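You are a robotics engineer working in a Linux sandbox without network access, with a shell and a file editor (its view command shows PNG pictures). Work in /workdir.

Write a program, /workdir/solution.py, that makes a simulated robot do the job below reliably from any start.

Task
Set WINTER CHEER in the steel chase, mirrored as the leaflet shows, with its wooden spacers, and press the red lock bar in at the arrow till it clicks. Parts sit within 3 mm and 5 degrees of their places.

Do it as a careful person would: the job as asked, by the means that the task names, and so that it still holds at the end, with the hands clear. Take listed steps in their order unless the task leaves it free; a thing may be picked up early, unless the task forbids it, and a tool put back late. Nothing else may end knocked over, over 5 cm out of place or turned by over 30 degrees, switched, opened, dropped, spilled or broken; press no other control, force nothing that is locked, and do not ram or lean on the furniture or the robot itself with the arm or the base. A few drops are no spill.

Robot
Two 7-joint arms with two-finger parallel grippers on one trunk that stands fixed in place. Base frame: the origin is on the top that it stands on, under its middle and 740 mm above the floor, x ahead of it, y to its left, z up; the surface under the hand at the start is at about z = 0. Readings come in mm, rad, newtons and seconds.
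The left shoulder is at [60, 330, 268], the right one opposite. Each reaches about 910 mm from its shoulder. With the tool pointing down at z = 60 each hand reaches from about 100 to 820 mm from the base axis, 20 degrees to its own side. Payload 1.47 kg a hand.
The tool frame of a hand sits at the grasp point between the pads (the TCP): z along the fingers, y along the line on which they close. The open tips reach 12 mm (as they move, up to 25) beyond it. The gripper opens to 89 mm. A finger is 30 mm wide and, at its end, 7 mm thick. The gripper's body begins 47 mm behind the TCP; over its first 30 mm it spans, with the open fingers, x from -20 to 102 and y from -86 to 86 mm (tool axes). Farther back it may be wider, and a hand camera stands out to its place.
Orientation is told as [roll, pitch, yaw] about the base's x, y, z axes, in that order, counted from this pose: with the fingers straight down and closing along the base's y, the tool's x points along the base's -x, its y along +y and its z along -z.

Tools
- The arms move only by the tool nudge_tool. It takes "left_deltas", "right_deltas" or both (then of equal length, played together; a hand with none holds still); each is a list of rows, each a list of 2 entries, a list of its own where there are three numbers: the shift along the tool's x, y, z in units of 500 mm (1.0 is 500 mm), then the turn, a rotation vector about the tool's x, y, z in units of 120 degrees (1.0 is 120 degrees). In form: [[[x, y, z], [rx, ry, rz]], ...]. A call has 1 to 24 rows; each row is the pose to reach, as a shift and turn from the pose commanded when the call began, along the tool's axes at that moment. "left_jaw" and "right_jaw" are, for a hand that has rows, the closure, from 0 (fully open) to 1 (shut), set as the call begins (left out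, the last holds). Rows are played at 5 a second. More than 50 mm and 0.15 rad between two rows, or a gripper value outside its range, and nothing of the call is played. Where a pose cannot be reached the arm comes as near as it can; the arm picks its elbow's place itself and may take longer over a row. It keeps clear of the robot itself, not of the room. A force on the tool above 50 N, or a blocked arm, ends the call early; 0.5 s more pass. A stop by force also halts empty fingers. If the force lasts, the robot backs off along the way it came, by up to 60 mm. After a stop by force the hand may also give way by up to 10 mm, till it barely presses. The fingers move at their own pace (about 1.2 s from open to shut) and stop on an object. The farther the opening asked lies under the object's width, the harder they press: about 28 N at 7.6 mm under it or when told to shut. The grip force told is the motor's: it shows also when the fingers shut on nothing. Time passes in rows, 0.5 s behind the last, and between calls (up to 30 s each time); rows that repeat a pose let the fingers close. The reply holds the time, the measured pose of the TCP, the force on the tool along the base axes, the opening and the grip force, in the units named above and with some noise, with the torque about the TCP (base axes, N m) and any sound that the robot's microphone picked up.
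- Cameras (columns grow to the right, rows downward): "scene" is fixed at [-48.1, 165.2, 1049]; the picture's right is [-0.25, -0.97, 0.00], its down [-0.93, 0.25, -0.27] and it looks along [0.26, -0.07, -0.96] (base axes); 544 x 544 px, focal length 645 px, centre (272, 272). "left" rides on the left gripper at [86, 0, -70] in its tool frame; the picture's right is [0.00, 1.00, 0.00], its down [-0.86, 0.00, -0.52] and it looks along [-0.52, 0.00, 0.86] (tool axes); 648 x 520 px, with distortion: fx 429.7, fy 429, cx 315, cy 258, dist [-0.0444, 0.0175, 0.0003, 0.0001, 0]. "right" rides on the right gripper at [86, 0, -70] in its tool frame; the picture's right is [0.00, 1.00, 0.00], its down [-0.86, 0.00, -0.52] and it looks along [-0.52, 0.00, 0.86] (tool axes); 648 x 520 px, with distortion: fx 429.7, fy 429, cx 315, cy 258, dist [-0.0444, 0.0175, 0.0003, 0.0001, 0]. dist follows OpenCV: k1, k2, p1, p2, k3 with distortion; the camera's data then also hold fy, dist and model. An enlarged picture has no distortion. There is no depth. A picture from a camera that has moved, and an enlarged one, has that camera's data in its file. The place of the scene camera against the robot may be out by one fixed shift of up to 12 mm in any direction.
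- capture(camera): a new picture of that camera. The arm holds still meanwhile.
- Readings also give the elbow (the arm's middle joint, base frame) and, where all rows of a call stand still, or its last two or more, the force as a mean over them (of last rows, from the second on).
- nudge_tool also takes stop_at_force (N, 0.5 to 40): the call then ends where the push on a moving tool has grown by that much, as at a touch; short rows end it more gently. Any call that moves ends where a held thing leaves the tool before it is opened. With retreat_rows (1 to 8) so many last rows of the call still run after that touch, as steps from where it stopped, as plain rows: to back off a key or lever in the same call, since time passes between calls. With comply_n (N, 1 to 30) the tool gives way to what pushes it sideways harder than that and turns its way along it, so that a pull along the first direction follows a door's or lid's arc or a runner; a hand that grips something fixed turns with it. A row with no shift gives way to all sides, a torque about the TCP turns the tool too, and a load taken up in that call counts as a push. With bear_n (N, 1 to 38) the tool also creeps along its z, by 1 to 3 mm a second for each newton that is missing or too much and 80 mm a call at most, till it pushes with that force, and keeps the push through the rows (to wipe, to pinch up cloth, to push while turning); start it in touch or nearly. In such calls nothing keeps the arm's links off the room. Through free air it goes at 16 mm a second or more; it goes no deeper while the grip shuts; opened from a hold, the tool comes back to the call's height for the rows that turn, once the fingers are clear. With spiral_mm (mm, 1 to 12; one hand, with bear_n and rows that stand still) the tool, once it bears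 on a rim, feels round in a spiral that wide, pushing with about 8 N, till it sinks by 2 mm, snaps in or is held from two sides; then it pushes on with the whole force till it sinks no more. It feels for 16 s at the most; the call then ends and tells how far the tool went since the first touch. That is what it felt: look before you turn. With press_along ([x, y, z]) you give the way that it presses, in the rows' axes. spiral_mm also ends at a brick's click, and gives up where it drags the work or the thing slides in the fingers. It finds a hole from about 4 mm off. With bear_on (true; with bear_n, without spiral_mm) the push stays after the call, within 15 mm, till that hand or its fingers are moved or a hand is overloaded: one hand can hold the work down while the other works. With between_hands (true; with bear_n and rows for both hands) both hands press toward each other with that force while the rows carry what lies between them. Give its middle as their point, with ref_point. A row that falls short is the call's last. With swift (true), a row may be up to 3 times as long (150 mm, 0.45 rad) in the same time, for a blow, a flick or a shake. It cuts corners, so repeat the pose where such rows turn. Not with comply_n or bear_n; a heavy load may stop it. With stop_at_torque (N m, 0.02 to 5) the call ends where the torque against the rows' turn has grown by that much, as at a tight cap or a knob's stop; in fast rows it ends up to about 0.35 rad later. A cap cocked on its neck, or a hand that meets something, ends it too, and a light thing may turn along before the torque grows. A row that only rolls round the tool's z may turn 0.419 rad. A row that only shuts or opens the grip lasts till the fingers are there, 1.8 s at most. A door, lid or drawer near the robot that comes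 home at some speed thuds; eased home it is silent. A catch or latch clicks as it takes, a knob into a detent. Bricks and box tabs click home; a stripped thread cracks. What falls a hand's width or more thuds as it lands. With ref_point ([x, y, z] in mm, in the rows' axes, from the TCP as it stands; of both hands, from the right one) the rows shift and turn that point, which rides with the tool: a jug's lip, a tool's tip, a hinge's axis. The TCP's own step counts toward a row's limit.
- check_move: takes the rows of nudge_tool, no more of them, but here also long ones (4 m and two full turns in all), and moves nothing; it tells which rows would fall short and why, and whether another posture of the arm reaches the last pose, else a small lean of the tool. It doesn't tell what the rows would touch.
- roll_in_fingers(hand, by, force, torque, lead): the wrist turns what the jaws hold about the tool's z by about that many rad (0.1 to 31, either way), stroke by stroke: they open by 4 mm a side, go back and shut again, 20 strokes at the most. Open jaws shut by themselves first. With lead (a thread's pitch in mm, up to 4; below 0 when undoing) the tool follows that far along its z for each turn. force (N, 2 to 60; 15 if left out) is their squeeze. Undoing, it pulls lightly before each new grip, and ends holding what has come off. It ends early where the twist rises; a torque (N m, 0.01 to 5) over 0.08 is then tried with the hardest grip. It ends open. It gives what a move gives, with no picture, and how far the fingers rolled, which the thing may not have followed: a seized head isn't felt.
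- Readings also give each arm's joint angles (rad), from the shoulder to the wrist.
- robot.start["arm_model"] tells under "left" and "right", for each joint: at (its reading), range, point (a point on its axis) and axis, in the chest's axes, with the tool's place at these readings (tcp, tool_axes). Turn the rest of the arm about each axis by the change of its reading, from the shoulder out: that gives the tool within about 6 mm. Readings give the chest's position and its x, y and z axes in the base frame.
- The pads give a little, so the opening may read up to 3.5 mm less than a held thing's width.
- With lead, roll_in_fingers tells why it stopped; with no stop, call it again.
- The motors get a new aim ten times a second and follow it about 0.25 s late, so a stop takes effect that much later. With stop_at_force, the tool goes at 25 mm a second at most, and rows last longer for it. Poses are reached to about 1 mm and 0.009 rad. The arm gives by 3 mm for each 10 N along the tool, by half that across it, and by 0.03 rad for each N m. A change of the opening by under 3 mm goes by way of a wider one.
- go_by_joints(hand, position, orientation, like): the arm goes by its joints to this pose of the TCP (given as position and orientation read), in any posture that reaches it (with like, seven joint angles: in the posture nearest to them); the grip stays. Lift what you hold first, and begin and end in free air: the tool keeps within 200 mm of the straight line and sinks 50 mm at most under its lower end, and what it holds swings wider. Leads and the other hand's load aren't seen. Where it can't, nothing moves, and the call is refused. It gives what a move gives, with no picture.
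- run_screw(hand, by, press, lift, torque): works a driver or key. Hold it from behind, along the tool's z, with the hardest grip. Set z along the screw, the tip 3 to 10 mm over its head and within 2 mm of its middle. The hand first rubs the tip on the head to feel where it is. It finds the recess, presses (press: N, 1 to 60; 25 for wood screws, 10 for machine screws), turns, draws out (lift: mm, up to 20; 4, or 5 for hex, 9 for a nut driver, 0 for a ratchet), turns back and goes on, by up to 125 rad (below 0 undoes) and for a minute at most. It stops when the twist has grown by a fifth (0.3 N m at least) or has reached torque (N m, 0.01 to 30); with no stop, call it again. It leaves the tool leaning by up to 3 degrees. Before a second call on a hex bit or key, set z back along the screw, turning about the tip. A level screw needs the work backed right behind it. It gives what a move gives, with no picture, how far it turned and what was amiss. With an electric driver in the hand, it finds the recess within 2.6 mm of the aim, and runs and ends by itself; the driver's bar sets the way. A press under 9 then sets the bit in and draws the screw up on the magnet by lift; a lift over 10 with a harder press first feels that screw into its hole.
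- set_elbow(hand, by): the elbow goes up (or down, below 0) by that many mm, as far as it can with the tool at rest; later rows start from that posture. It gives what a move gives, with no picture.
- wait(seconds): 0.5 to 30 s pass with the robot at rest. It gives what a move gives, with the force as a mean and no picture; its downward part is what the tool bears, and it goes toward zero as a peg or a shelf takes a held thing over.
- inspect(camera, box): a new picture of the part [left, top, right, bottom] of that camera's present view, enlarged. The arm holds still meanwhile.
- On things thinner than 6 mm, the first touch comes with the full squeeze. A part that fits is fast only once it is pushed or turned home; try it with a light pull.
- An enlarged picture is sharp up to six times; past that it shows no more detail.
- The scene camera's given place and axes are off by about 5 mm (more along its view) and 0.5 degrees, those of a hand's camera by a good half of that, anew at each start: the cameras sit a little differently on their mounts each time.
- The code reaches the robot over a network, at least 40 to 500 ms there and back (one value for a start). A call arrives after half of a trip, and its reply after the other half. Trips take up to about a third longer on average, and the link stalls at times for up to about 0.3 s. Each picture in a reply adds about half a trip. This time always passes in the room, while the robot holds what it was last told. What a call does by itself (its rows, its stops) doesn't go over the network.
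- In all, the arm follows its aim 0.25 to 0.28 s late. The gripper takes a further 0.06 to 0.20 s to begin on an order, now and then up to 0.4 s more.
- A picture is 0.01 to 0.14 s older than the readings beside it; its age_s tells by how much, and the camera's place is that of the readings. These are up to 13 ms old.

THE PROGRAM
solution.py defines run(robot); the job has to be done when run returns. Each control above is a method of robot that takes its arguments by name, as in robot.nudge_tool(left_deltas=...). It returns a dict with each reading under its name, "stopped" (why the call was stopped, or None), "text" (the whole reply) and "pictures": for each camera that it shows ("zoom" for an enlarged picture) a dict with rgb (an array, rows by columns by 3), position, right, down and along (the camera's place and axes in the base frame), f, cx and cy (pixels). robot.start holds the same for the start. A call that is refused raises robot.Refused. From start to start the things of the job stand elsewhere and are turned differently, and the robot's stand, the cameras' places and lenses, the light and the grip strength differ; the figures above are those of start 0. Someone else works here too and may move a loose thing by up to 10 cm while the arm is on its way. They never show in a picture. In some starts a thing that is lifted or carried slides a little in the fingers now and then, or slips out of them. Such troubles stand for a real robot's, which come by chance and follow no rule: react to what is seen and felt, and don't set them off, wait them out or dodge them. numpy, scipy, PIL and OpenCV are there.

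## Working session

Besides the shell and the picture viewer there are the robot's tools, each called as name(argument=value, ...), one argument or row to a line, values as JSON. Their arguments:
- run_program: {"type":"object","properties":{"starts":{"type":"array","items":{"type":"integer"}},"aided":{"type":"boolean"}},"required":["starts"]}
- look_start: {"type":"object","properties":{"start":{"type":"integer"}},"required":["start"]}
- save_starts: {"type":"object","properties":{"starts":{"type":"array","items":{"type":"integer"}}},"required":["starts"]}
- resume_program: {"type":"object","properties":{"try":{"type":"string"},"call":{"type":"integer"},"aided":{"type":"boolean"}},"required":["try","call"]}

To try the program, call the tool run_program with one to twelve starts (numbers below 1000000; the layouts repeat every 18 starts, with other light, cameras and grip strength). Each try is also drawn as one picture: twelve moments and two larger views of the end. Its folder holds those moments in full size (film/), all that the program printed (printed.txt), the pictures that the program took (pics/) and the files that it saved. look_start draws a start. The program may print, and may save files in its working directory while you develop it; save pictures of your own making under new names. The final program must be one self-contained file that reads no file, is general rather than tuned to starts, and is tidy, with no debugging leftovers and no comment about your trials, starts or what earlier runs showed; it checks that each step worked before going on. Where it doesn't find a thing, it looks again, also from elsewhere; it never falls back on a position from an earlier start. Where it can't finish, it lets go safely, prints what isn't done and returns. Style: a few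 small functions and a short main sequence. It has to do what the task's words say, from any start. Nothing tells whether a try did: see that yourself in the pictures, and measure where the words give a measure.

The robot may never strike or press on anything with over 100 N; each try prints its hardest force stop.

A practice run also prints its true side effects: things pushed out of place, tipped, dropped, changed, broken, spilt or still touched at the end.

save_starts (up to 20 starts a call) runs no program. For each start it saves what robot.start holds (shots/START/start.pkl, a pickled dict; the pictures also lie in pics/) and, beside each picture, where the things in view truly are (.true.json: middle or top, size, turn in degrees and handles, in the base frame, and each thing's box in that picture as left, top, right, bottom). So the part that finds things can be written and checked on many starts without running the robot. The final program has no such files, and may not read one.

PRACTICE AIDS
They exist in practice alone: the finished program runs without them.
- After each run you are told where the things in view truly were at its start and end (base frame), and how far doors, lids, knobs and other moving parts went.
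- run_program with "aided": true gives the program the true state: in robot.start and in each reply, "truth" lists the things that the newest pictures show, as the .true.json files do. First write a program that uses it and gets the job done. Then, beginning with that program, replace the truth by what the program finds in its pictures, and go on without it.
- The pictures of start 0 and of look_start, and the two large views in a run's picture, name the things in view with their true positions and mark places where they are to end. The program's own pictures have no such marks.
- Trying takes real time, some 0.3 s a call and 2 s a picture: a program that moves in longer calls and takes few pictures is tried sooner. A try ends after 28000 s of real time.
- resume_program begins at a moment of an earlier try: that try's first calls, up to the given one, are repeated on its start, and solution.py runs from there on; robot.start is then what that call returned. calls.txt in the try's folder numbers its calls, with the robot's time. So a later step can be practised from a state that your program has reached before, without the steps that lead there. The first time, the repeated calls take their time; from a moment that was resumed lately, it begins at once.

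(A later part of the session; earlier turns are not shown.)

```bash
cd /workdir; cat src/e_find.py
```

```text
# ---------------------------------------------------------------- finding things

SURE = 0.72  # the score from which a part is taken to be there


class Bench:
    """The arms, and what is known of the things before them."""

    def __init__(self, robot):
        self.room = Room()
        self.arms = left, right = [Arm(robot, side, self.room) for side in SHOULDERS]
        left.other, right.other = right, left
        self.loose, self.placed = [], []
        self.focus = None  # where something last went missing
        self.dropped = set()  # shapes that may lie in any way
        self.taken_spots = []  # where a part met something unknown as it was put down
        self.failed = []  # arms and tool poses that did not lead to a grip

    def known(self, shape):
        return [part for part in self.loose if part.shape.upright is shape]

    def forget(self, part):
        self.loose, self.focus = [other for other in self.loose if other is not part], part.top

    def lose(self, part):
        """Forget a part that may now lie in any way."""
        self.dropped.add(part.shape.upright)
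        self.forget(part)

    def doubt(self, part):
        """Count a miss against a loose part. It is sought anew if it may not lie as was thought."""
        part.misses += 1
        if part in self.loose and (part.misses > 1 or part.shape.upright in self.dropped):
            self.lose(part)

    def note(self, part):
        """Add a loose part, in place of whatever was thought to lie there."""
        kept = [other for other in self.loose if other.shape is CHASE or other.distance(part.middle) > -3]
        self.loose = [other for other in kept if other is not part] + [part]

    def beside(self, part):
        return [other for other in self.loose + self.placed if other is not part]

    def ground(self, points):
        """Height of the table, the mat or the chase's floor under points."""
        height = self.room.ground(points)
        for chase in self.known(CHASE):
            local = apply(inv(chase.pose), points) * (1, 1, 0) + (0, 0, FLOOR)
            height = np.where((abs(local[..., :2]) < POCKET + 4).all(-1), apply(chase.pose, local)[..., Z].round(), height)
        return height


def aim(point, distance, yaw, lean):
    """The tool pose that puts a point in the middle of the hand's picture."""
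    camera = turn(Z, yaw) @ turn(Y, lean) @ DOWN @ CAMERA
    camera[:3, 3] = point - distance * camera[:3, Z]
    return camera @ inv(CAMERA)


def go_to_one(arms, tools, opening=FULL_OPENING):
    """Bring an arm to whichever of the tool poses is the easiest to reach. Gives that arm, or None."""
    options = [(arm.best_posture([tool], opening, arm.joints), arm) for arm in arms for tool in tools]
    for (_, joints), arm in sorted((option for option in options if option[0]), key=lambda option: option[0][0])[:4]:
        with contextlib.suppress(Trouble):
            arm.travel(joints)
            arm.nudge(np.zeros(6), opening=opening)
            return arm
    return None


def tour(bench, beyond_wall=0):
    """Go from lookout to lookout, first round the focus, until all the table has been in sight."""
    for yaw in (0, 2, -2) if bench.focus is not None else ():
        tools = [aim(bench.focus, distance, yaw + swing, 0.3) @ shift(x=-35) for distance in (250, 320) for swing in (-0.7, 0, 0.7)]
        if arm := go_to_one(bench.arms, tools):
            yield arm
    cells = grid(np.arange(0, 620, 25), np.arange(bench.room.wall[Y, 3] - beyond_wall, 470, 25), [20])
    offset, lookouts = RANDOM.uniform(-25, 25, 3), []
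    for arm, x, y, yaw in itertools.product(bench.arms, (130, 270, 410), (-150, 0, 160, 320), range(4)):
        y = SHOULDERS[arm.side][Y] - y * np.sign(SHOULDERS[arm.side][Y])
        tool = aim(offset + (x, y, 400), 0, yaw * np.pi / 2, 0.35)
        if found := arm.best_posture([tool], FULL_OPENING):
            robot = np.r_[arm_spheres(arm.side, found[1], FULL_OPENING), arm_spheres(arm.other.side, PARKED, FULL_OPENING)]
            lookouts.append((arm, found[1], in_sight(tool @ CAMERA, robot, cells) / (1 + found[0] / 10)))
    unseen, last = np.ones(len(cells)), None
    while lookouts:
        gains = [sight @ unseen * (1.4 if arm is last else 1) for arm, _, sight in lookouts]
        if max(gains) < 1:
            return
        last, joints, sight = lookouts.pop(np.argmax(gains))
        try:
            last.travel(joints)
        except Trouble:
            continue
        unseen[sight > 0] = 0
        last.set_opening(FULL_OPENING)
        yield last


def find_border(wood, points, outward, guess, reach, swing):
    """Contrast and pose, near the guess, of an outline that has bare wood on its outer side only."""
    shifts, found = grid(*[np.arange(-r, r + 1, 3) for r in reach]), []
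    for yaw in np.arange(-swing, swing + 0.001, 0.01):
        sides = [apply(guess @ turn(Z, yaw), points + step * np.array(outward))[:, :2] + shifts[:, None] for step in (4, -4)]
        contrast = np.subtract(*[sample(wood, side[..., ::-1] / 2 + len(wood) / 2).mean(1) for side in sides])
        found.append((contrast.max(), shift(*shifts[contrast.argmax()]) @ guess @ turn(Z, yaw)))
    return max(found, key=lambda entry: entry[0])


def measure_room(bench):
    """Look round until the mat and the leaflet's foot stand out from the wooden table."""
    cells = grid(np.arange(-800, 800, 2), np.arange(-800, 800, 2), [0])
    total, count = np.zeros((2, len(cells)), np.float32)
    rim = prism_edges(grid((-1, 1), (-1, 1))[[0, 2, 3, 1]] * MAT_SIZE / 2, 0, 0, 20)
    foot = np.r_[grid([0], np.linspace(-205, 205, 42), [0]), grid(range(2, 14, 2), (-210, 210), [0])]
    foot_outward = [(-1, 0, 0)] * 42 + [(0, -1, 0), (0, 1, 0)] * 6
    for arm in itertools.islice(tour(bench, beyond_wall=150), 7):
        view = arm.picture()
        seen = view.shows(cells) & (norm(cells - view.eye) < 1.6 * view.eye[Z])
        warmth = ndimage.map_coordinates(view.colour(WOOD, 0.9), view.pixels(cells[seen]).T[::-1], order=0)
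        total[seen] += np.tanh((warmth - np.percentile(warmth, 90) + 0.3) / 0.1)
        count[seen] += 1
    wood = cv2.GaussianBlur((total / np.maximum(count, 1)).reshape(800, 800), (0, 0), 1.5)
    mat_contrast, mat = find_border(wood, rim[:, 0], rim[:, 2], shift(340, -30), (130, 220), 0.2)
    foot_contrast, leaflet = find_border(wood, foot, foot_outward, mat @ shift(175), (90, 90), 0.15)
    wall_contrast, wall = find_border(wood, grid(range(-150, 151, 10), [0], [0]), (0, 1, 0), mat @ shift(y=-530), (0, 90), 0)
    log('room', mat_contrast, ps(mat), foot_contrast, ps(inv(mat) @ leaflet), wall_contrast, ps(inv(mat) @ wall))  #DEBUG
    if min(mat_contrast, foot_contrast) < 0.7:
        raise Trouble("the mat and the leaflet were not made out")
    bench.room.mat, bench.room.leaflet, bench.room.leaflet_half = mat, leaflet, 216
    bench.room.wall = wall if wall_contrast > 1 else mat @ shift(y=-525)


def spots(view, colour=RED):
    """Places that have more of a colour than their surroundings, the clearest first. All upright parts are reddish."""
    shrink = min(1.1 / view.scale(view.point(view.centre, 20)), 1)
    red = cv2.resize(view.colour(colour, 1.35), None, fx=shrink, fy=shrink, interpolation=cv2.INTER_AREA)
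    levels = np.uint8(np.clip((red - np.median(red)) * 200 + 60, 0, 255))
    excess = cv2.GaussianBlur(np.maximum(np.float32(levels) - cv2.medianBlur(levels, 75), 0) / 200, (0, 0), 5)
    peaks = (excess == ndimage.maximum_filter(excess, 21)) & (excess > 0.035)
    pixels = np.argwhere(peaks)[np.argsort(-excess[peaks]), ::-1]
    return view.point((pixels + 0.5) / shrink - 0.5, 19)


def search(view, shape, point, reach, anchor=0.0):
    """The best fit of a shape that stands, turned any way, within reach of a point (by a spot anchor along its x)."""
    step = 1.3 + shape.size.max() / 70
    yaws = np.arange(0, np.pi if shape.symmetric else 2 * np.pi, 3.5 * step / shape.size.max())
    rough = [match(view, shape, flat(*point, yaw) @ shift(-anchor), reach, step) for yaw in yaws]
    return fit(view, best_of(rough), RESTING, FAR)


def ink_likeness(view, part):
    """How well the ink of a letter agrees with the picture, point by point."""
    face = grid(*[np.linspace(-r, r, round(r / 0.3)) for r in part.shape.size[:2] / 2 - 1.5], [LETTER_HEIGHT])
    rays = face - apply(inv(part.pose), view.eye)
    ink = [part.shape.inked(face - rays / rays[:, 2:] * depth) for depth in np.linspace(0, LETTER_HEIGHT - LETTER_BODY, 3)]
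    tan = sample(view.colour(TAN, blur_for(0.3 * view.scale(part.top))), view.pixels(apply(part.pose, face))[None])[0]
    low, high = np.percentile(tan, (30, 96))
    tan = np.clip((tan - low) / (high - low + 1e-6), 0.15, 0.6)
    return -np.corrcoef(tan, 0.4 * ink[0] + 0.6 * np.any(ink, 0))[0, 1] if np.ptp(tan) else 0


def read_letter(view, part):
    """The letter, and its way up, that fits best where a letter was found."""
    turns = [turn(Z, k * np.pi / 2) for k in range(0, 4, 1 if part.shape.size[X] > 35 else 2)]
    rivals = [shape for shape in LETTERS.values() if abs(shape.size[X] - part.shape.size[X]) < 5]
    fits = [fit(view, Part(shape, part.pose @ way), reaches=reaches) for shape in rivals for way in turns for reaches in (NEAR, FAR)]
    log('read', *[(p.shape.name, round(float(ink_likeness(view, p)), 2), round(float(p.score), 2)) for p in sorted(fits, key=lambda p: -ink_likeness(view, p))[:3]])  #DEBUG
    return max(fits, key=lambda letter: ink_likeness(view, letter) + letter.score / 2)


def read_part(view, part):
    """Settle which letter a part is, or on which side the lock bar has its tab."""
    if part.shape is LOCK:
        ways = [part.pose, part.pose @ shift(LOCK.boxes[0, 1, X]) @ turn(Z, np.pi)]
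        return best_of(fit(view, Part(LOCK, pose), reaches=NEAR) for pose in ways)
    return read_letter(view, part) if isinstance(part.shape, Letter) else part


def level_out(bench, view, part, others):
    """The part lying flat on the mat, on the table or in the chase, if that fits the picture about as well."""
    ground = (bench.room if part.shape is CHASE else bench).ground(part.corners)
    if np.ptp(ground) or abs(ground[0] - part.pose[Z, 3]) > 4:
        return part
    level = fit(view, Part(part.shape, flat(*part.top[:2], ground[0], yaw_of(part.pose))), others=others)
    return level if level.score > part.score - 0.04 else part


def zoom_on(arm, view, point, half):
    """An enlarged picture of a square of that half width round a point."""
    size = PICTURE / PICTURE[1] * np.clip(half * view.scale(point), 44, 259)
    centre = np.clip(view.pixels(point), size, PICTURE - size)
    return arm.picture([*centre - size, *centre + size])


def identify(bench, arm, view, spot):
    """The part that makes a spot in a view, or None."""
    foot = np.r_[spot[:2], bench.ground(spot)]
    for shape, reach, anchor in ((CHASE, 9, ARROW[:, X].mean()), (LOCK, 48, 0), (BAR, 75, 0)):
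        if not any(part.shape.upright is shape for part in bench.beside(None)):
            part = read_part(view, search(view, shape, foot, reach, anchor))
            log('big', pp(part))  #DEBUG
            if part.score > SURE and part.likeness > 0.7:
                return part
    close = zoom_on(arm, view, spot, 55)
    fits = [search(close, shape, foot, 12) for shape in (SPACER, *LETTERS.values())]
    log('small', spot, *[pp(p) for p in sorted(fits, key=lambda p: -p.score)[:2]])  #DEBUG
    part = best_of(fits)
    if part.shape is LETTERS["I"]:  # it may be one stroke of a wider letter
        part = best_of([part, *(search(close, shape, part.pose[:3, 3], 14) for shape in LETTERS.values())])
    part = read_part(close, part)
    return part if part.score > SURE else None


def scan(bench, arm, view, held=()):
    """Bring the list of loose parts up to date with a view. Gives the new finds that need a closer look first."""
    found, doubtful = spots(view), []
    for part in list(bench.loose):
        in_view = in_sight(view.camera, view.robot, part.corners).all()
        plain = part.shape is not CHASE and part.shape.upright not in bench.dropped
        if plain and in_view and not (part.distance(found) < 9).any() and fit(view, part, RESTING, FAR).score < 0.6:
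            log('gone', pp(part))  #DEBUG
            bench.loose.remove(part)
    for spot in found[in_sight(view.camera, view.robot, found) & (bench.room.distance(found) > 3) & view.shows(found, held)]:
        if all(part.distance(spot) > 9 for part in bench.beside(None) + doubtful) and (part := identify(bench, arm, view, spot)):
            log('found', pp(part), versus(arm, part))  #DEBUG
            if part.shape in bench.dropped and not (isinstance(part.shape, Letter) and part.score > 0.88):
                doubtful.append(part)
            else:
                bench.note(part)
    return doubtful


def views_round(bench, part):
    """Close pictures of a part from its four sides, as far as the arms get there."""
    for quarter in range(4):
        yaws = yaw_of(part.pose) + quarter * np.pi / 2 + np.array([-0.4, 0.4])
        if arm := go_to_one(bench.arms, [aim(part.top, 170, yaw, lean) for yaw in yaws for lean in (-0.2, 0)]):
            yield arm.picture()


def bare_share(views, part):
    """How much of a fallen letter's +x side is bare wood, as against ink."""
    width, length, height = part.shape.size
    along, across = np.linspace(-0.4, 0.4, 15) * length, np.linspace(0.15, 0.85, 9)
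    view = max(views, key=lambda view: apply(inv(part.pose), view.eye)[X])
    side, top = [sample(view.colour(OCHRE, 0.9), view.pixels(apply(part.pose, points))[None]) for points in
                 (grid([width / 2], along, across * height), grid((across - 0.5) * width, along, [height]))]
    log('ink', np.percentile(side, (10, 50, 90)), np.percentile(top, (10, 50, 90)))  #DEBUG
    return (side > np.median(top) - 0.1).mean() if apply(inv(part.pose), view.eye)[X] > 50 else 0.7


def height_above_ground(bench, part):
    return (part.corners[:, Z] - bench.ground(part.corners)).min()


def is_borne(bench, part):
    """Whether a part rests on the ground or on other parts, rather than in the air."""
    return height_above_ground(bench, part) < 6 or any(other.distance(part.outline).min() < 4 for other in bench.beside(None))


def examine(bench, view, part):
    """Work out from several sides what lies, and how, where a dropped part was seen in a view. Gives None if nothing does."""
    views = list(views_round(bench, part)) or [view]
    ray = (part.middle - view.eye) / norm(part.middle - view.eye)
    poses = [shift(*ray * depth) @ part.pose for depth in range(-30, 46, 3)]
    pose = max(poses, key=lambda pose: sum(match(each, part.shape, pose).likeness for each in views))
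    part = fit(views[0], Part(part.shape, pose), TUMBLED, (6, *FAR), more_views=views[1:])
    upright, others, middle = part.shape.upright, bench.beside(None), part.pose @ shift(*part.shape.boxes[0].mean(0))
    rivals = [Part(shape, middle @ turn(Z, quarter * np.pi / 2) @ shift(*-shape.boxes[0].mean(0)))
              for shape in (upright, *fallen_shapes(upright)) for quarter in range(2 if shape.symmetric else 4)]
    rivals += [search(views[0], shape, (*part.middle[:2], bench.ground(part.middle)), 14) for shape in LETTERS.values()]
    fits = [fit(views[0], rival, TUMBLED, FAR, others, views[1:]) for rival in rivals]
    part = best_of(each if height_above_ground(bench, each) > -6 else Part(each.shape, each.pose) for each in fits)
    log('examined', len(views), *[pp(p) for p in sorted(fits, key=lambda p: -p.score)[:2]], versus(None, part))  #DEBUG
    plausible = (len(views) > 2 or is_borne(bench, part)) and all(other.distance(part.middle) > 2 for other in others)
    if part.score < SURE - 0.05 or not plausible:
        return None
    ways = [replace(part, pose=part.pose @ turn(Z, yaw)) for yaw in (0, np.pi)]
    return min(ways, key=lambda way: bare_share(views, way)) if part.shape.colour == OCHRE else part


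def find_dropped(bench, view, upright):
    """Search a view for a part that may lie on any face, on the table or on other things."""
    others, fits = bench.beside(None), []
    for shape in (upright, *fallen_shapes(upright)):
        found = spots(view, OCHRE if shape.colour == OCHRE else RED)
        for spot in found[view.shows(found) & (bench.room.distance(found) > 3)][:30]:
            piled = any(part.distance(spot) < 20 for part in others)
            for height in bench.ground(spot) + np.array([0, 11, 22] if piled else [0]):
                x, y, _ = view.point(view.pixels(spot), height + shape.size[Z])
                fits.append(search(view, shape, (x, y, height), shape.size.max() / 2 - 6))
    fits = [part for part in fits if all(other.distance(part.middle) > 2 for other in others)]
    fits = [relocate(view, part) for part in sorted(fits, key=lambda part: -part.score)[:12]]
    log('dropped?', *[pp(p) for p in sorted(fits, key=lambda part: -part.score)[:4]])  #DEBUG
    while fits and (guess := best_of(fits)).score > SURE:
        if part := examine(bench, view, guess):
            return bench.note(part)
        fits = [other for other in fits if not guess.covers(view.eye, other.middle[None], beyond=True)]


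def reread_doubles(bench):
    """Read from close by the letters of which there seem to be several, for one of them may be another."""
    for part in [part for part in bench.loose if isinstance(part.shape, Letter) and len(bench.known(part.shape)) > 1]:
        for view in itertools.islice(views_round(bench, part), 1):
            if (letter := read_letter(view, relocate(view, part))).score > SURE:
                bench.note(letter)


def look_for(bench, shapes, rounds=3):
    """Look round until all these shapes are known to lie somewhere."""
    def missing():
        return {shape for shape in shapes if len(bench.known(shape)) < shapes.count(shape)}

    for attempt in range(rounds):
        if attempt == 1 and missing():
            reread_doubles(bench)
        if attempt == 2 and missing():
            bench.loose = [part for part in bench.loose if not isinstance(part.shape, Letter)]
        lookouts = tour(bench)
        while missing() and (arm := next(lookouts, None)):
            view = arm.picture()
            for guess in scan(bench, arm, view):
                if part := examine(bench, view, guess):
                    bench.note(part)
            for shape in missing() & bench.dropped:
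                find_dropped(bench, view, shape)
    if missing():
        raise NotFound("not found: " + ", ".join(shape.name for shape in missing()))


def calibrate_camera(bench, arm):
    """Learn how a camera sits on its mount by looking at one letter from all round."""
    letters = [part for part in bench.loose if isinstance(part.shape, Letter) and part.shape.size[X] > 20
               and (abs(apply(inv(bench.room.mat), part.top)[:2]) < MAT_SIZE / 2 - 15).all()]
    if not letters:
        raise Trouble("no letter lies flat on the mat")
    letter = min(letters, key=lambda part: (part.misses, norm(part.top - (330, SHOULDERS[arm.side][Y] / 3, 0))))
    views = []
    for quarter, distance, lean in ((-2, 150, 0), (-1, 150, 0), (-1, 250, 0.45), (0, 150, 0), (1, 180, -0.25), (1, 150, 0)):
        if go_to_one([arm], [aim(letter.top, distance, quarter * np.pi / 2 + yaw, lean) for yaw in (-0.4, 0, 0.4)]):
            views.append(arm.picture([*CENTRE - PICTURE / 4, *CENTRE + PICTURE / 4]))
    start = Part(letter.shape, flat(*letter.pose[:2, 3], 0, yaw_of(letter.pose)))
    fix, agreement = calibrate(views, [start]) if len(views) > 3 else (None, 0)
    log('calibrated', arm.side, len(views), None if fix is None else fix * (1, 1, 1, 1e3, 1e3, 1e3, 100), agreement, pp(start), versus(arm, start))  #DEBUG
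    if agreement < 0.7:
        letter.misses += 1
        raise Trouble(f"the {arm.side} camera's pictures do not agree")
    arm.camera_fix = fix
```

```bash
cd /workdir; cat src/f_plan.py src/g_hand.py
```

```text
# ---------------------------------------------------------------- choosing grips and places

RISE = 42  # how far above its place a part is carried
FINGER_HALF = 15
OVER_BAR = 16.2  # finger tips this high above the chase's floor clear the spacing bar


@dataclass
class Grip:
    pose: np.ndarray  # of the tool, in the part's frame
    width: float
    cost: float


@dataclass
class Plan:
    cost: float
    part: Part
    arm: Arm
    grip: Grip
    opening: float  # of the fingers as they come down
    joints: np.ndarray  # the posture above the part
    target: np.ndarray = None
    hold: np.ndarray = None  # the part's pose in the tool's frame, once it is held


def grip_at(x, y, height, yaw, width, lean=0.0):
    """The grip that has the finger tips at this place on a part."""
    pose = flat(x, y, height, yaw) @ turn(Y, lean) @ DOWN @ shift(z=-tip_depth(width))
    return Grip(pose, width, 2 * abs(lean) + np.hypot(x, y) / 15 + max(height - 13, 0))


def setting_grips(shape):
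    """Series of grips, each from deep to shallow, that keep the fingers clear of the chase and of what is in it."""
    if isinstance(shape, Fallen):
        return []
    if shape is LOCK:
        x, heights, width = -FINGER_HALF - 1.5, [10], 28
    elif shape is BAR:
        x, heights, width = 0, [5, 10], shape.size[Y]
    else:
        x, width = min(shape.size[X] / 2 - FINGER_HALF - 2.2, 0), LETTER_LENGTH
        heights = [12.2] if shape is SPACER else [14.8 if shape is LETTERS["I"] else 13.3, OVER_BAR]
    return [[grip_at(x, 0, height, yaw, width) for height in heights] for yaw in (0, np.pi)]


@functools.cache
def other_grips(shape):
    """Series of grips, each from deep to shallow, that serve to fetch a part from an awkward place."""
    series = []
    for (low, high), quarter, side, lean in itertools.product(shape.boxes, range(4), (0, -1, 1), (0, -0.35, 0.35, 0.7)):
        size, (along, across) = high - low, (Y, X) if quarter % 2 else (X, Y)
        x, y, _ = (low + high) / 2 + side * max(size[along] / 3, 9) * np.eye(3)[along]
        deep = low[Z] + max(size[Z] / 2 - 1, 2.5 + FINGER_HALF * np.sin(abs(lean)))
        series.append([])
        for height in np.r_[deep, np.arange(high[Z] - 3.2, deep, -1.5)[::-1]] if size[across] < 50 else ():
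            grip = grip_at(x, y, height, quarter * np.pi / 2, size[across], lean)
            pad = grid(range(-14, 15, 2), [0], tip_depth(grip.width) - np.arange(0.5, 24))
            area = 2 * (box_distance(apply(grip.pose, pad), low, high) < 0).sum()
            if area > 40 and shape.distance(apply(grip.pose, finger_points(grip.width, grip.width + 16))).min() > 0.7:
                series[-1].append(replace(grip, cost=2 * abs(lean) + np.hypot(x, y) / 15 + 150 / area))
    return list(filter(None, series))


def levelled(grip, part):
    """The grip turned about its lower finger tip, so that the fingers close more nearly level on a tilted part."""
    _, slope, steepness = (part.pose @ grip.pose)[Z, :3]
    angle = np.clip(np.arctan2(slope, -steepness), -0.3, 0.3)
    tip = shift(0, -np.sign(slope) * grip.width / 2, tip_depth(grip.width))
    return Grip(grip.pose @ tip @ turn(X, angle) @ inv(tip), grip.width, grip.cost + 3 * abs(angle))


@functools.cache
def finger_points(width, opening, gap=2):
    """Points, in the tool's frame, that fill the room the fingers take as they open from a gap beside a width."""
    levels = [(0, 7), (8, 13), (16, 13), (30, 16), (46, 26), (75, 60 - opening / 6)]
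    along = np.linspace(-FINGER_HALF, FINGER_HALF, 11)
    finger = np.concatenate([grid(along, np.linspace(width / 2 + gap, opening / 2 + thickness, 6), [tip_depth(width) - up])
                             for up, thickness in levels])
    return np.r_[finger, finger * (1, -1, 1)]


def free_opening(bench, part, tool, width, margin=0.7):
    """The widest opening round a grip on a part at which the fingers neither touch nor pinch other things, or None."""
    others = [other for other in bench.beside(part) if other.distance(tool[:3, 3]) < 110]
    for opening in width + np.array([16, 12, 9, 6, 4]):
        points = apply(tool, finger_points(width, opening))
        swept = np.r_[points, apply(tool, finger_points(width, opening, gap=-2))]
        gaps = [other.distance(points if other.shape is CHASE else swept).min() for other in others]
        if min([*gaps, (points[:, Z] - bench.room.ground(points)).min()]) > margin:
            return opening
    return None


def reach(arm, tool, opening, like=None):
    """Cost and posture above a tool pose, from which the arm can go down to it; or None."""
    return arm.best_posture([shift(z=RISE) @ tool, tool], opening, like)


def view_is_free(tool, part):
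    """Whether the camera of a hand that comes down to this pose sees the part past the mast."""
    eyes = [(shift(z=height) @ tool @ CAMERA)[:3, 3] for height in (RISE, RISE / 2)]
    return all((box_crossed(eye, part.corners, *MAST_PLATE) | hidden(eye, part.corners, MAST, MAST_RADII)).mean() < 0.2 for eye in eyes)


def roomy_grips(bench, part, series):
    """From each series, the deepest grip for which the fingers have room, with their opening."""
    sloping = [grips for grips in series if abs((part.pose @ grips[0].pose)[Z, Y]) > 0.1]
    for grips in series + [[levelled(grip, part) for grip in grips] for grips in sloping]:
        for grip in grips:
            if opening := free_opening(bench, part, part.pose @ grip.pose, grip.width):
                yield grip, opening
                break


def pick_options(bench, part, series):
    """The arms and grips with which a part can be lifted, as plans without a target."""
    for grip, opening in roomy_grips(bench, part, series):
        tool = part.pose @ grip.pose
        for arm in bench.arms if view_is_free(tool, part) else ():
            failures = sum(arm is other and norm(untwist(inv(tool) @ pose) * (1, 1, 1, 40, 40, 40)) < 8 for other, pose in bench.failed)
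            if failures < 2 and (found := reach(arm, tool, opening)):
                yield Plan(found[0] + grip.cost + 6 / (opening - grip.width) + 3 * failures, part, arm, grip, opening, found[1])


def with_target(plan, target):
    """The plan that goes on to put the part at the target, or None if the arm cannot."""
    found = reach(plan.arm, target @ plan.grip.pose, plan.grip.width + 8)
    return found and replace(plan, cost=plan.cost + found[0], target=target)


def rolled(plan, roll):
    """The plan that lets the part go just above the origin, rolled by an angle; or None if the fingers forbid it."""
    tipped, grip = turn(Y, -roll), plan.grip
    foot = apply(tipped, plan.part.shape.corners)[:, Z].min()
    fingers = apply(tipped @ grip.pose, finger_points(grip.width, grip.width + 8))[:, Z].min()
    fall, lean = max(foot - fingers + 1.5, 0), norm((tipped @ grip.pose)[:2, Z])
    if fall > 6 or lean > 0.83:
        return None
    return replace(plan, cost=plan.cost + fall + 3 * lean, target=shift(z=fall - foot) @ tipped)


def with_spots(bench, plans, spots):
    """Yield the best of some plans for one spot after another. A fallen part is rolled past its tipping point if it can be."""
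    for roll in dict.fromkeys([plans[0].part.shape.roll, 0]):
        ways = sorted(filter(None, (rolled(plan, roll) for plan in plans)), key=lambda way: way.cost)[:16]
        for spot in spots:
            roomy = [way for way in ways if way.grip.width + 16 ==
                     free_opening(bench, way.part, spot @ way.target @ way.grip.pose, way.grip.width)]
            if plan := cheapest(with_target(way, spot @ way.target) for way in roomy):
                yield plan


def cheapest(plans):
    return min(filter(None, plans), key=lambda plan: plan.cost, default=None)


def free_spots(bench, part):
    """Poses on the mat with room round them for the part and the fingers, the roomiest first."""
    outline = grid(*[np.linspace(-r, r, 3 + int(r / 6)) for r in part.shape.size[:2] / 2], [9])
    poses = np.array([bench.room.mat @ flat(x, y, 0, yaw) for x, y, yaw in
                      grid(range(-110, 111, 22), range(-286, 287, 22), np.arange(4) * np.pi / 2)])
    points = apply(poses, outline)
    room = np.min([other.distance(points).min(1) for other in bench.beside(part) + bench.taken_spots], 0)
    room[bench.room.ground(points).min(1) < 0] = 0
    order = np.argsort(norm(poses[:, :2, 3] - (300, 0)) / 15 - np.minimum(room, 45) + RANDOM.uniform(0, 3, len(room)))
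    return poses[order[room[order] > 24]]


def plan_direct(bench, parts, target):
    """The best way to bring one of the parts to the target in one go, or None."""
    return cheapest(with_target(plan, target) for part in parts for plan in pick_options(bench, part, setting_grips(part.shape)))


def plan_aside(bench, parts, target):
    """A way to bring one of the parts to a free spot from which it can go on to the target."""
    for part in parts:
        options = list(pick_options(bench, part, other_grips(part.shape)))
        onward = [(arm, grip) for arm in bench.arms for grip, *_ in setting_grips(part.shape.upright)
                  if reach(arm, target @ grip.pose, grip.width + 8)]
        spots = (spot for spot in free_spots(bench, part) if any(reach(arm, spot @ grip.pose, FULL_OPENING) for arm, grip in onward))
        if options and (plan := next(with_spots(bench, options, list(itertools.islice(spots, 25))), None)):
            return plan
    bench.forget(parts[0])
    raise Trouble(f"the {parts[0].shape.name} cannot be gripped where it lies")


# ---------------------------------------------------------------- picking up and putting down

TOUCH = 6  # newtons that end a careful move


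def confirm(bench, view, part):
    """Measure a loose part anew; it is forgotten if it is no longer there."""
    others = bench.beside(part)
    found = level_out(bench, view, read_part(view, relocate(view, part, others)), others)
    if found.shape.symmetric and found.pose[:3, X] @ part.pose[:3, X] < 0:
        found.pose = found.pose @ turn(Z, np.pi)
    log('confirm', pp(found), versus(None, found))  #DEBUG
    if found.score < SURE - 0.05:
        bench.forget(part)
        raise Trouble(f"the {part.shape.name} is not where it was seen")
    same = found.shape is part.shape and found.pose[:3, X] @ part.pose[:3, X] > 0.9
    part.shape, part.pose = found.shape, found.pose
    bench.note(part)
    if not same:
        raise Trouble(f"the {part.shape.name} was taken for something else")


def is_held(plan):
    return -4 < plan.arm.opening - plan.grip.width < 4.5 and plan.arm.squeeze > 8


def find_in_hand(plan):
    """Measure how the part sits in the fingers. Gives the view."""
    arm, part = plan.arm, plan.part
    view = arm.picture()
    found = relocate(view, Part(part.shape, view.tool @ plan.hold))
    log('in hand', pp(found), 'change', ps(inv(view.tool @ plan.hold) @ found.pose))  #DEBUG
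    if not is_held(plan) or found.score < 0.6:
        raise Trouble(f"the {part.shape.name} is not seen in the fingers")
    part.pose, plan.hold = found.pose, inv(view.tool) @ found.pose
    arm.load = apply(plan.hold, part.shape.corners)
    return view


def pick_up(bench, plan):
    """Look at a part from close by, grip it and lift it."""
    arm, part, grip = plan.arm, plan.part, plan.grip
    arm.set_opening(plan.opening)
    arm.travel(plan.joints)
    view = arm.picture()
    scan(bench, arm, view)
    confirm(bench, view, part)
    if not arm.move(part.pose @ grip.pose @ shift(z=-18), stop_at_force=TOUCH):
        raise Trouble("the hand does not get to the part")
    confirm(bench, arm.picture(), part)
    tool = part.pose @ grip.pose
    opening = free_opening(bench, part, tool, grip.width, margin=0)
    if not (opening and arm.move(tool @ shift(z=-15), opening=opening, rest=2) and arm.move(tool, row_length=3, stop_at_force=TOUCH)):
        raise Trouble("there is no room for the fingers")
    arm.set_opening(max(grip.width - 10, 0))
    if not is_held(plan):
        raise Trouble(f"the fingers missed the {part.shape.name}")
    bench.loose.remove(part)
    plan.hold = inv(arm.tool) @ part.pose
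    arm.move(shift(z=RISE) @ tool, row_length=10)
    find_in_hand(plan)
    arm.rise()


def carry(plan, target):
    """Bring the held part above a target. Gives a view from there."""
    found = reach(plan.arm, target @ inv(plan.hold), plan.grip.width + 8, like=plan.arm.joints)
    if not found:
        raise Trouble("the arm cannot reach the place")
    plan.arm.travel(found[1])
    return find_in_hand(plan)


def ease_to(plan, pose):
    """Move the held part slowly to a pose, stopping at a touch. Tells whether it got there."""
    arrived = plan.arm.move(pose @ inv(plan.hold), row_length=3, stop_at_force=TOUCH)
    if "blocked" in str(plan.arm.reply["stopped"]):
        raise Trouble(f"the {plan.arm.side} arm is blocked")
    return arrived


def let_go(plan):
    arm = plan.arm
    arm.set_opening(max(arm.opening, plan.grip.width + 7))
    arm.load, plan.hold = np.zeros((0, 3)), None
    arm.move(arm.commanded @ shift(z=-20), row_length=7)
    arm.rise()


def tip_over(plan):
    """Stroke the bar that stands on edge between the fingers onto its broad side."""
    plan.arm.set_opening(plan.grip.width + 16)
    for across, up in ((6.5, 1), (7.5, 9), (12, 1.5)):
        plan.arm.move(shift(z=up) @ plan.arm.commanded @ shift(y=across), row_length=3, stop_at_force=TOUCH)


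def put_down(bench, plan):
    """Stand the held part on a free spot."""
    part = plan.part
    scan(bench, plan.arm, carry(plan, plan.target), held=[part])
    if any(other.distance(apply(plan.target, part.shape.corners)).min() < 15 for other in bench.loose):
        raise Trouble("the spot is no longer free")
    ease_to(plan, shift(z=0.3) @ plan.target)
    find_in_hand(plan)
    if part.pose[Z, 3] > plan.target[Z, 3] + 4:
        bench.taken_spots.append(Part(part.shape, plan.target))
        raise Trouble("the spot is not free")
    if part.shape in fallen_shapes(BAR):
        tip_over(plan)
    let_go(plan)
    bench.note(part)
    if isinstance(part.shape, Fallen):
        bench.forget(part)


def put_away(bench, plan):
    """Rid the hand of its part on a free spot. Tells whether that worked."""
    for attempt in range(6):
        if not is_held(plan):
            break
        plan.grip = replace(plan.grip, pose=inv(plan.hold))
        for way in itertools.islice(with_spots(bench, [plan], free_spots(bench, plan.part)[3 * attempt:120]), 1):
            with contextlib.suppress(Trouble):
                plan.arm.rise()
                plan.target = way.target
                put_down(bench, plan)
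                return True
    return False


def recover(bench, plan):
    """After a mishap, leave the hand empty and above the table."""
    arm = plan.arm
    if plan.hold is None:
        let_go(plan)
    elif not put_away(bench, plan):
        if is_held(plan):
            arm.move(shift(z=-arm.lowest(arm.joints)) @ arm.tool, row_length=3, stop_at_force=TOUCH)
        bench.lose(Part(plan.part.shape, shift(*(arm.tool @ plan.hold)[:2, 3])))
        let_go(plan)
```

```bash
cd /workdir; cat src/h_job.py; cat src/z_debug.py; cat src/build.sh
```

```text
# ---------------------------------------------------------------- setting the type

def row(shapes, y):
    """Places, in the chase's frame, of shapes set side by side from the end opposite the arrow."""
    ends = POCKET[X] - np.cumsum([shape.size[X] + 0.1 for shape in shapes])
    return [Part(shape, shift(end + shape.size[X] / 2, y, FLOOR)) for shape, end in zip(shapes, ends)]


SLOTS = (row([BAR], 0) + row([LETTERS[name] for name in "WINTER"], 30.2)
         + row([SPACER, *(LETTERS[name] for name in "CHEER"), SPACER], -30.2)
         + [Part(LOCK, shift(0.3 - POCKET[X], 0, FLOOR))])
NEEDED = [slot.shape for slot in SLOTS]
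TRIES = 16  # for each slot
SLACK = np.array([14, 8])  # gaps along and across a row that later parts close as they are set


def the_chase(bench):
    look_for(bench, [CHASE])
    return bench.known(CHASE)[0]


def sits_in(part, chase, slot, slack):
    """Whether a part is the right one for a slot and sits within the allowed distance and angle."""
    offset = inv(chase.pose @ slot.pose) @ part.pose
    error = untwist(offset @ turn(Z, np.pi) if part.shape.symmetric and offset[X, X] < 0 else offset)
    error[:2] -= np.clip(error[:2], -slack, slack)
    return part.shape is slot.shape and norm(error[:3]) < 2.7 and norm(error[3:]) < np.radians(4.5)


def movable(bench):
    return [part for part in bench.loose if part.shape.upright in NEEDED]


def on_chase(bench):
    """The loose parts that lie in the chase or on it."""
    to_chase, half = inv(the_chase(bench).pose), CHASE.size[:2] / 2 - 2
    return [part for part in movable(bench) if (abs(apply(to_chase, part.outline)[:, :2]) < half).all(1).any()]


def strays(bench):
    """The parts on the chase that are in no slot of theirs."""
    return [part for part in on_chase(bench) if not any(sits_in(part, the_chase(bench), slot, SLACK) for slot in SLOTS)]


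def measure_chase(bench, view):
    """Fit the chase anew; the parts that are set go with it."""
    chase = the_chase(bench)
    found = fit(view, chase, (9, 9, 3, 0.03, 0.03, 0.3), (6, 4, 2.5, 1.6, 1, 0.7), bench.beside(chase))
    found = level_out(bench, view, found, bench.beside(chase))
    log('chase', pp(found), 'change', ps(inv(chase.pose) @ found.pose), versus(None, found))  #DEBUG
    if found.support < 0.55:
        bench.forget(chase)
        raise Trouble("the chase is not where it was")
    chase.pose = found.pose
    bench.placed = [Part(slot.shape, chase.pose @ slot.pose) for slot in SLOTS[:len(bench.placed)]]
    return chase


def check_slots(bench, slack):
    """Look into the chase, from several sides if need be. Gives the numbers of the slots whose part is not right."""
    doubtful = set(range(len(bench.placed)))
    for yaws in (range(8), (0, 1, 7), (3, 4, 5), (1, 2, 3), (5, 6, 7)):
        chase = the_chase(bench)
        tools = [aim(chase.top, 240, yaw_of(chase.pose) + k * np.pi / 4, 0.3) @ shift(x=-35) for k in yaws]
        if not (arm := go_to_one(bench.arms, tools)):
            continue
        view = arm.picture()
        measure_chase(bench, view)
        for number in sorted(doubtful):
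            part = bench.placed[number]
            others = bench.beside(part)
            found = best_of(fit(view, part, LYING, reaches, others) for reaches in (NEAR, FAR))
            if found.score < SURE:
                found = fit(view, match(view, part.shape, part.pose @ shift(-SLACK[X] / 2), SLACK[Y], others=others), others=others)
            log('slot', found.shape.name, ps(inv(part.pose) @ found.pose), found.likeness, found.support, versus(arm, found))  #DEBUG
            if found.score > SURE and sits_in(found, chase, SLOTS[number], slack):
                part.pose = found.pose
                doubtful.remove(number)
        if not doubtful:
            break
    return sorted(doubtful)


def review_chase(bench):
    """Take back into the loose parts all that follows a slot which is not right, unless a stray part may hide it."""
    wrong = check_slots(bench, SLACK * (1, len(bench.placed) < len(SLOTS) - 2))
    if wrong and not strays(bench):
        log('WRONG', wrong)  #DEBUG
        bench.dropped.update(SLOTS[number].shape for number in wrong)
        bench.loose += [part for number, part in enumerate(bench.placed) if number > wrong[0] and number not in wrong]
        bench.focus = bench.placed[wrong[0]].top
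        del bench.placed[wrong[0]:]


def find_missing(bench):
    """If something has gone missing, look round once for the parts that are still to be set."""
    if bench.focus is not None:
        with contextlib.suppress(Trouble):
            look_for(bench, NEEDED[len(bench.placed):], rounds=1)
        bench.focus = None


def way_in(bench, plan, slot):
    """Offsets from the slot by which the held part goes down beside its neighbours and then closes up to them."""
    if slot.shape is BAR:
        return [(-3, -0.4, 11), (-3, -0.4, 1), (-0.4, -0.4, 1)]
    to_chase = inv(the_chase(bench).pose)
    gap = max([0] + [other.pose[X, 3] - (to_chase @ part.pose)[X, 3] for part, other in zip(bench.placed, SLOTS)
                     if slot.shape is LOCK or other.pose[Y, 3] == slot.pose[Y, 3]])
    if slot.shape is LOCK:
        return [(-5 - gap, 0, 26), (-5 - gap, 0, 10), (0.6, 0, 10), (0.2, 0, 9), (0.2, 0, 3.5)]
    side = np.sign(slot.pose[Y, 3])
    outward = side * (3.5 + max((side * apply(to_chase, bench.placed[0].corners)[:, Y]).max() - BAR.size[Y] / 2, 0))
    tips = apply(inv(plan.hold), finger_points(plan.grip.width, plan.grip.width))[:, Z].min()
    low = np.clip(OVER_BAR + 1.4 * (side > 0) - tips, 0.7, 4.3)  # beside the first row, a touch would drag the bar
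    home = min(0.4, POCKET[X] - slot.corners[:, X].max() - 1.4)  # let go at the wall, it would tip off the bevel
    behind = max(-4 - gap, 3 - POCKET[X] - slot.corners[:, X].min())
    return [(-6 - gap, outward, 26), (-6 - gap, outward, 11), (behind, 0, 10), (behind, 0, low), (home, 0, low)]


def lower_into(bench, plan, slot):
    """Lower the held part into its slot and let it go."""
    part, chase, place = plan.part, the_chase(bench), plan.target
    view = carry(plan, place @ shift(*way_in(bench, plan, slot)[0][:2], -FLOOR))
    seen = fit(view, chase, (0.5, 0.5, 0.2, 0.004, 0.004, 0.004), NEAR, [*bench.beside(chase), part])
    log('chase near', pp(seen), ps(inv(chase.pose) @ seen.pose))  #DEBUG
    if seen.support < 0.6:
        raise Trouble("the chase is not where it was")
    inside = False
    for _ in range(5):
        all(ease_to(plan, place @ shift(*offset)) for offset in way_in(bench, plan, slot)[-1 if inside else 0:])
        find_in_hand(plan)
        along, _, height, *tilt = untwist(inv(place) @ part.pose)
        log('at', ps(inv(place) @ part.pose))  #DEBUG
        closed_up = inside or (along > -2.5 and np.linalg.norm(tilt) < 0.04)
        inside = height < RIM - FLOOR - 1.3
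        if inside and closed_up:
            let_go(plan)
            bench.placed.append(part)
            return
        if not inside:
            plan.arm.move(shift(z=26 - height) @ plan.arm.tool, row_length=7)
            find_in_hand(plan)
    if bench.placed:  # the part before it may have toppled into the slot
        bench.lose(bench.placed.pop())
    raise Trouble(f"the {part.shape.name} does not go in")


def plan_next(bench, slot):
    """What to move for the slot's sake: a part that lies in its way, or the part that belongs there."""
    place = the_chase(bench).pose @ slot.pose
    low, high = slot.shape.boxes[0] + [(-5, 2, 2), (-2, -2, 12)]
    room = apply(place, grid(*[np.linspace(a, b, 2 + int((b - a) / 5)) for a, b in zip(low, high)]))
    grip = setting_grips(slot.shape)[0][-1]
    room = np.r_[room, apply(place @ shift(z=4) @ grip.pose, finger_points(grip.width, grip.width + 7))]
    in_way = [part for part in movable(bench)
              if part in strays(bench) or part.distance(room).min() < 10 * isinstance(part.shape, Fallen)]
    parts = sorted(in_way, key=lambda part: (part.shape is slot.shape, -part.top[Z])) or bench.known(slot.shape)
    direct = len(in_way) < 2 and plan_direct(bench, [part for part in parts if part.shape is slot.shape], place)
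    if direct:
        return direct, True
    gaps = {other: other.distance(parts[0].outline).min() for other in movable(bench) + bench.placed[-1:] if other not in parts}
    crowd = on_chase(bench) + bench.placed[-1:] if in_way else []
    return plan_aside(bench, parts + [other for other in sorted(gaps, key=gaps.get) if gaps[other] < 12 or other in crowd], place), False


def advance(bench):
    """Make one move toward filling the next slot."""
    slot, chase = SLOTS[len(bench.placed)], the_chase(bench)
    look_for(bench, [slot.shape])
    for part in bench.loose:
        if sits_in(part, chase, slot, SLACK):
            bench.loose.remove(part)
            bench.placed.append(part)
            return
    plan, direct = plan_next(bench, slot)
    if plan.part in bench.placed:
        bench.loose.append(bench.placed.pop())
    tool = plan.part.pose @ plan.grip.pose
    log('PLAN', pp(plan.part), plan.arm.side, ps(plan.grip.pose), plan.cost, 'direct' if direct else ps(plan.target))  #DEBUG
    try:
        pick_up(bench, plan)
        if direct:
            lower_into(bench, plan, slot)
        else:
            put_down(bench, plan)
    except Trouble as trouble:
        log('TROUBLE', trouble)  #DEBUG
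        bench.failed.append((plan.arm, tool))
        bench.doubt(plan.part)
        recover(bench, plan)
        raise


def set_type(bench):
    """Fill the slots in their order, checking the chase before each move."""
    tries, reason = collections.Counter(), "it does not stay in its place"
    while (number := len(bench.placed)) < len(SLOTS):
        tries[number] += 1
        if tries[number] > TRIES:
            raise Trouble(reason)
        try:
            find_missing(bench)
            review_chase(bench)
            find_missing(bench)
            advance(bench)
        except Trouble as trouble:
            log('TROUBLE2', trouble)  #DEBUG
            reason = str(trouble)
            tries[number] += 4 * isinstance(trouble, NotFound)


def press_lock(bench):
    """Press the lock bar down with shut fingers until it clicks home."""
    lock = the_chase(bench).pose @ SLOTS[-1].pose
    tools = [lock @ grip_at(7, 0, LOCK.size[Z] + RISE, yaw, 0).pose for yaw in (np.pi / 2, -np.pi / 2)]
    if not (arm := go_to_one(bench.arms, tools, opening=0)):
        raise Trouble("no arm reaches the lock bar")
    home, clicked = shift(z=-RISE) @ arm.commanded, False
    arm.move(shift(z=10) @ home, stop_at_force=TOUCH)
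    for force in (5, 10, 20):
        arm.move(shift(z=-7) @ home, row_length=0.8, stop_at_force=force)
        clicked = re.search("heard:.*(snap|click)", arm.reply["text"])
        if clicked:
            break
    height = arm.tool[Z, 3] - home[Z, 3]
    log('pressed', bool(clicked), height)  #DEBUG
    arm.move(shift(z=RISE) @ home)
    if not clicked and height > 1.5:
        raise Trouble("the lock bar does not click home")


def survey(bench):
    """Find the room's limits and all the parts, and calibrate the hand cameras."""
    insist(measure_room, bench)
    with contextlib.suppress(Trouble):
        look_for(bench, [CHASE, *NEEDED, *set(LETTERS.values()) - set(NEEDED)], rounds=2)
    for arm in bench.arms:
        insist(calibrate_camera, bench, arm)


def final_check(bench):
    if wrong := check_slots(bench, slack=0):
        raise Trouble("not seen in place: " + ", ".join(SLOTS[number].shape.name for number in wrong))


def insist(step, *arguments):
    """Take a step, up to three times."""
    for _ in range(2):
        with contextlib.suppress(Trouble):
            return step(*arguments)
    return step(*arguments)


def run(robot):
    bench = Bench(robot)
    try:
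        survey(bench)
        pickle.dump((vars(bench.room), [(p.shape.name, p.pose) for p in bench.loose], [a.camera_fix for a in bench.arms]), open('bench.pkl', 'wb'))  #DEBUG
        set_type(bench)
        insist(press_lock, bench)
        final_check(bench)
    except Trouble as trouble:
        left = ", ".join(slot.shape.name for slot in SLOTS[len(bench.placed):])
        print(f"Not done: {trouble}." + (f" Still to be set and locked: {left}." if left else ""))
    for arm in bench.arms:
        with contextlib.suppress(Trouble):
            arm.park()
import pickle, time
np.set_printoptions(precision=2, suppress=True, linewidth=200)
LOGF = []
T0 = time.time()
def log(*a):
    if not LOGF: LOGF.append(open('log.txt', 'w'))
    print(int(time.time() - T0), *[round(float(x), 2) if isinstance(x, (float, np.floating)) else x for x in a], file=LOGF[0], flush=True)
def extra(r):
    return ' | '.join(l[:110] for l in r['text'].split('\n') if not l.startswith(('left_', 'right_', 'chest', 'clock', 'left joints allow', 'right joints allow')))
def ps(pose):
    return '(' + ' '.join(f'{v:.1f}' for v in pose[:3, 3]) + ' / ' + ' '.join(f'{v:.1f}' for v in Rotation.from_matrix(pose[:3, :3]).as_euler('xyz', degrees=True)) + ')'
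def pp(p):
    return f"{p.shape.name}{'*' + str(p.shape.size.round()) if isinstance(p.shape, Fallen) else ''}{ps(p.pose)} {p.likeness:.2f} {p.support:.2f};"
TRUTH = [[]]
def versus(arm, part):
    if not TRUTH[0]: return ''
    c = apply(part.pose, (0, 0, part.shape.size[Z] / 2))
    t = min(TRUTH[0], key=lambda t: np.linalg.norm(c[:2] - t['centre'][:2]))
    return f"TRUE {t['name']} d={c[:2] - t['centre'][:2]} yaw {t['yaw']} tilt {t['tilt']} z {t['foot_top_z']}"
SAVED = [0]
def keep(view, reply):
    if 'truth' in reply:
        t = reply['truth']; TRUTH[0] = t['things'] if isinstance(t, dict) else t
    d = {k: v for k, v in view.raw.items()}
    d['rgb'] = cv2.imencode('.jpg', d['rgb'], [cv2.IMWRITE_JPEG_QUALITY, 97, cv2.IMWRITE_JPEG_SAMPLING_FACTOR, cv2.IMWRITE_JPEG_SAMPLING_FACTOR_444])[1]
    SAVED[0] += 1
    with open('views.pkl', 'ab') as f: pickle.dump(dict(tag='', n=SAVED[0], raw=d, tool=view.tool, side=view.side, opening=view.opening, fix=view.fix, robot=view.robot, truth=TRUTH[0]), f)
    log('view', SAVED[0])
#!/bin/bash
cd /workdir/src; cat "$@" > /workdir/solution.py
```

```bash
cd /workdir; cat my/ev.sh; for s in 125 126 127 128 130; do echo == $s; my/ev.sh 025_start$s "TROUBLE2|WRONG|examined|gone|pressed" 130; done
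```

```text
#!/bin/bash
# events of a run
grep -E "${2:-CHAOS|TROUBLE2|WRONG|examined|leant}" /workdir/runs/$1/log.txt | grep -v "TROUBLE2 chaos" | sed "s/'name': //; s/'centre': //; s/'foot_top_z': //; s/ block//; s/letter //; s/'//g" | cut -c1-${3:-170}
== 125
726 TROUBLE2 stopped (right hand): the held thing left the tool; the commanded pose is now the measured one
770 examined 4 E*[20. 42. 23.](208.4 35.8 7.8 / -1.0 0.5 7.8) 0.91 0.74; E*[23. 42. 20.](208.6 36.0 10.1 / -0.7 -0.9 9.2) 0.81 0.6
849 examined 4 E*[20. 42. 23.](394.6 16.1 0.0 / -0.0 1.3 89.5) 0.85 0.83; E*[23. 42. 20.](394.5 15.1 1.3 / -0.1 7.3 89.5) 0.81 0.5
999 pressed True -0.07
== 126
378 TROUBLE2 stopped (left hand): the held thing left the tool; the commanded pose is now the measured one
396 examined 4 spacing bar(331.3 129.5 0.3 / 1.5 -0.2 170.3) 0.95 0.88; spacing bar*[ 15. 155.  18.](331.4 130.4 -2.5 / -0.3 -3.7 
467 TROUBLE2 stopped (right hand): the held thing left the tool; the commanded pose is now the measured one
525 TROUBLE2 stopped (left hand): the held thing left the tool; the commanded pose is now the measured one
606 TROUBLE2 the E is not seen in the fingers
659 TROUBLE2 the E is not seen in the fingers
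830 TROUBLE2 stopped (left hand): the held thing left the tool; the commanded pose is now the measured one
918 TROUBLE2 the right arm cannot go there: it found no way there; nothing moved
1022 pressed True 0.06
== 127
727 TROUBLE2 the left arm cannot go there: it found no way there; nothing moved
871 TROUBLE2 the right arm cannot go there: it found no way there; nothing moved
909 examined 4 spacer(357.1 211.9 2.3 / -4.6 -19.2 150.9) 0.77 0.34; spacer*[18. 15. 42.](354.3 210.9 -12.0 / -14.0 -5.7 -125.2) 0
925 examined 4 spacer*[18. 42. 15.](275.9 40.0 10.7 / -12.1 -2.2 -0.4) 0.73 0.62; spacer(275.0 39.2 9.5 / -12.2 0.5 -2.5) 0.81 0.5
942 examined 4 T(264.1 -4.2 9.5 / 4.7 13.5 -179.3) 0.72 0.46; spacer(274.1 -16.3 6.8 / -0.1 1.4 -1.3) 0.60 0.51; 
957 examined 4 spacer*[18. 42. 15.](343.6 181.4 -5.5 / 18.9 4.7 154.2) 0.00 0.47; spacer(342.0 181.8 -6.1 / 18.4 -3.5 149.5) 0.00 
991 examined 4 spacer*[18. 15. 42.](320.1 176.7 -5.7 / 2.2 32.0 -154.4) 0.72 0.31; spacer*[18. 15. 42.](316.5 175.3 -7.0 / -26.7 3
1007 examined 4 spacer*[18. 15. 42.](268.8 -74.7 -16.4 / -12.2 -5.0 178.3) 0.82 0.60; F(285.8 -81.5 7.2 / -1.5 5.9 63.0) 0.28 0.38
1020 examined 4 spacer*[18. 42. 15.](275.0 41.8 8.4 / -2.5 -0.1 -3.0) 0.87 0.65; spacer(273.2 41.6 6.3 / -3.7 7.0 0.9) 0.90 0.50; 
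1037 examined 4 spacer(273.2 -12.0 9.0 / -7.4 6.6 -0.0) 0.83 0.50; T(264.1 3.2 9.5 / -5.5 14.7 -178.9) 0.65 0.46; 
1069 examined 4 spacer*[18. 15. 42.](312.9 179.1 -18.8 / -7.6 14.8 -156.4) 0.42 0.42; spacer*[18. 42. 15.](311.1 176.7 -3.8 / -14.
1082 examined 4 spacer*[18. 42. 15.](274.8 41.2 8.5 / -5.2 1.2 -2.7) 0.86 0.57; spacer(272.7 41.4 7.5 / -4.4 10.8 -0.1) 0.89 0.49;
1116 examined 4 spacer*[18. 42. 15.](275.5 42.3 7.9 / -0.5 0.0 -1.0) 0.90 0.68; spacer(273.8 41.2 7.0 / -1.5 6.2 0.6) 0.93 0.54; 
1129 examined 4 spacer*[18. 15. 42.](305.5 173.8 -10.4 / 1.1 -3.4 -139.3) 0.67 0.35; spacer*[18. 15. 42.](308.4 173.4 -10.0 / 1.1 
1159 examined 4 spacer(356.8 211.4 2.6 / 0.8 1.3 128.9) 0.98 0.54; spacer*[18. 15. 42.](360.5 209.2 -8.9 / 13.2 0.7 -137.6) 0.60 0
1174 examined 4 spacer(309.9 173.9 2.3 / -0.6 -0.4 128.3) 0.00 0.97; spacer*[18. 42. 15.](309.5 174.9 5.2 / -0.6 1.7 128.2) 0.00 0
1188 examined 4 spacer(277.2 39.1 8.6 / -27.8 -7.3 -3.9) 0.65 0.41; T(288.2 33.6 9.1 / 4.1 9.3 -1.7) 0.57 0.42; 
1201 examined 4 U(222.0 268.8 -0.3 / 0.6 0.1 -92.5) 0.00 0.87; spacer*[18. 15. 42.](238.2 263.2 0.2 / -3.4 22.8 145.4) 0.48 0.39; 
1221 examined 4 spacer(275.2 -60.2 31.5 / -0.5 1.9 107.4) 0.62 0.74; spacer*[18. 42. 15.](275.4 -61.4 33.7 / -0.2 10.9 105.0) 0.57
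1270 pressed True -0.17
== 128
421 TROUBLE2 the N is not where it was seen
439 TROUBLE2 the R was taken for something else
654 TROUBLE2 the spot is not free
998 pressed True -0.22
== 130
406 TROUBLE2 stopped (right hand): the held thing left the tool; the commanded pose is now the measured one
537 TROUBLE2 stopped (left hand): the held thing left the tool; the commanded pose is now the measured one
610 TROUBLE2 the U was taken for something else
653 TROUBLE2 stopped (right hand): the held thing left the tool; the commanded pose is now the measured one
670 examined 4 spacer(476.0 -269.6 0.1 / 0.1 0.6 143.5) 0.96 0.82; spacer*[18. 42. 15.](474.6 -268.8 2.0 / 0.8 -12.4 143.5) 0.91 0
773 TROUBLE2 stopped (right hand): the held thing left the tool; the commanded pose is now the measured one
934 TROUBLE2 the right arm cannot go there: it found no way there; nothing moved
1110 pressed True -0.36
```

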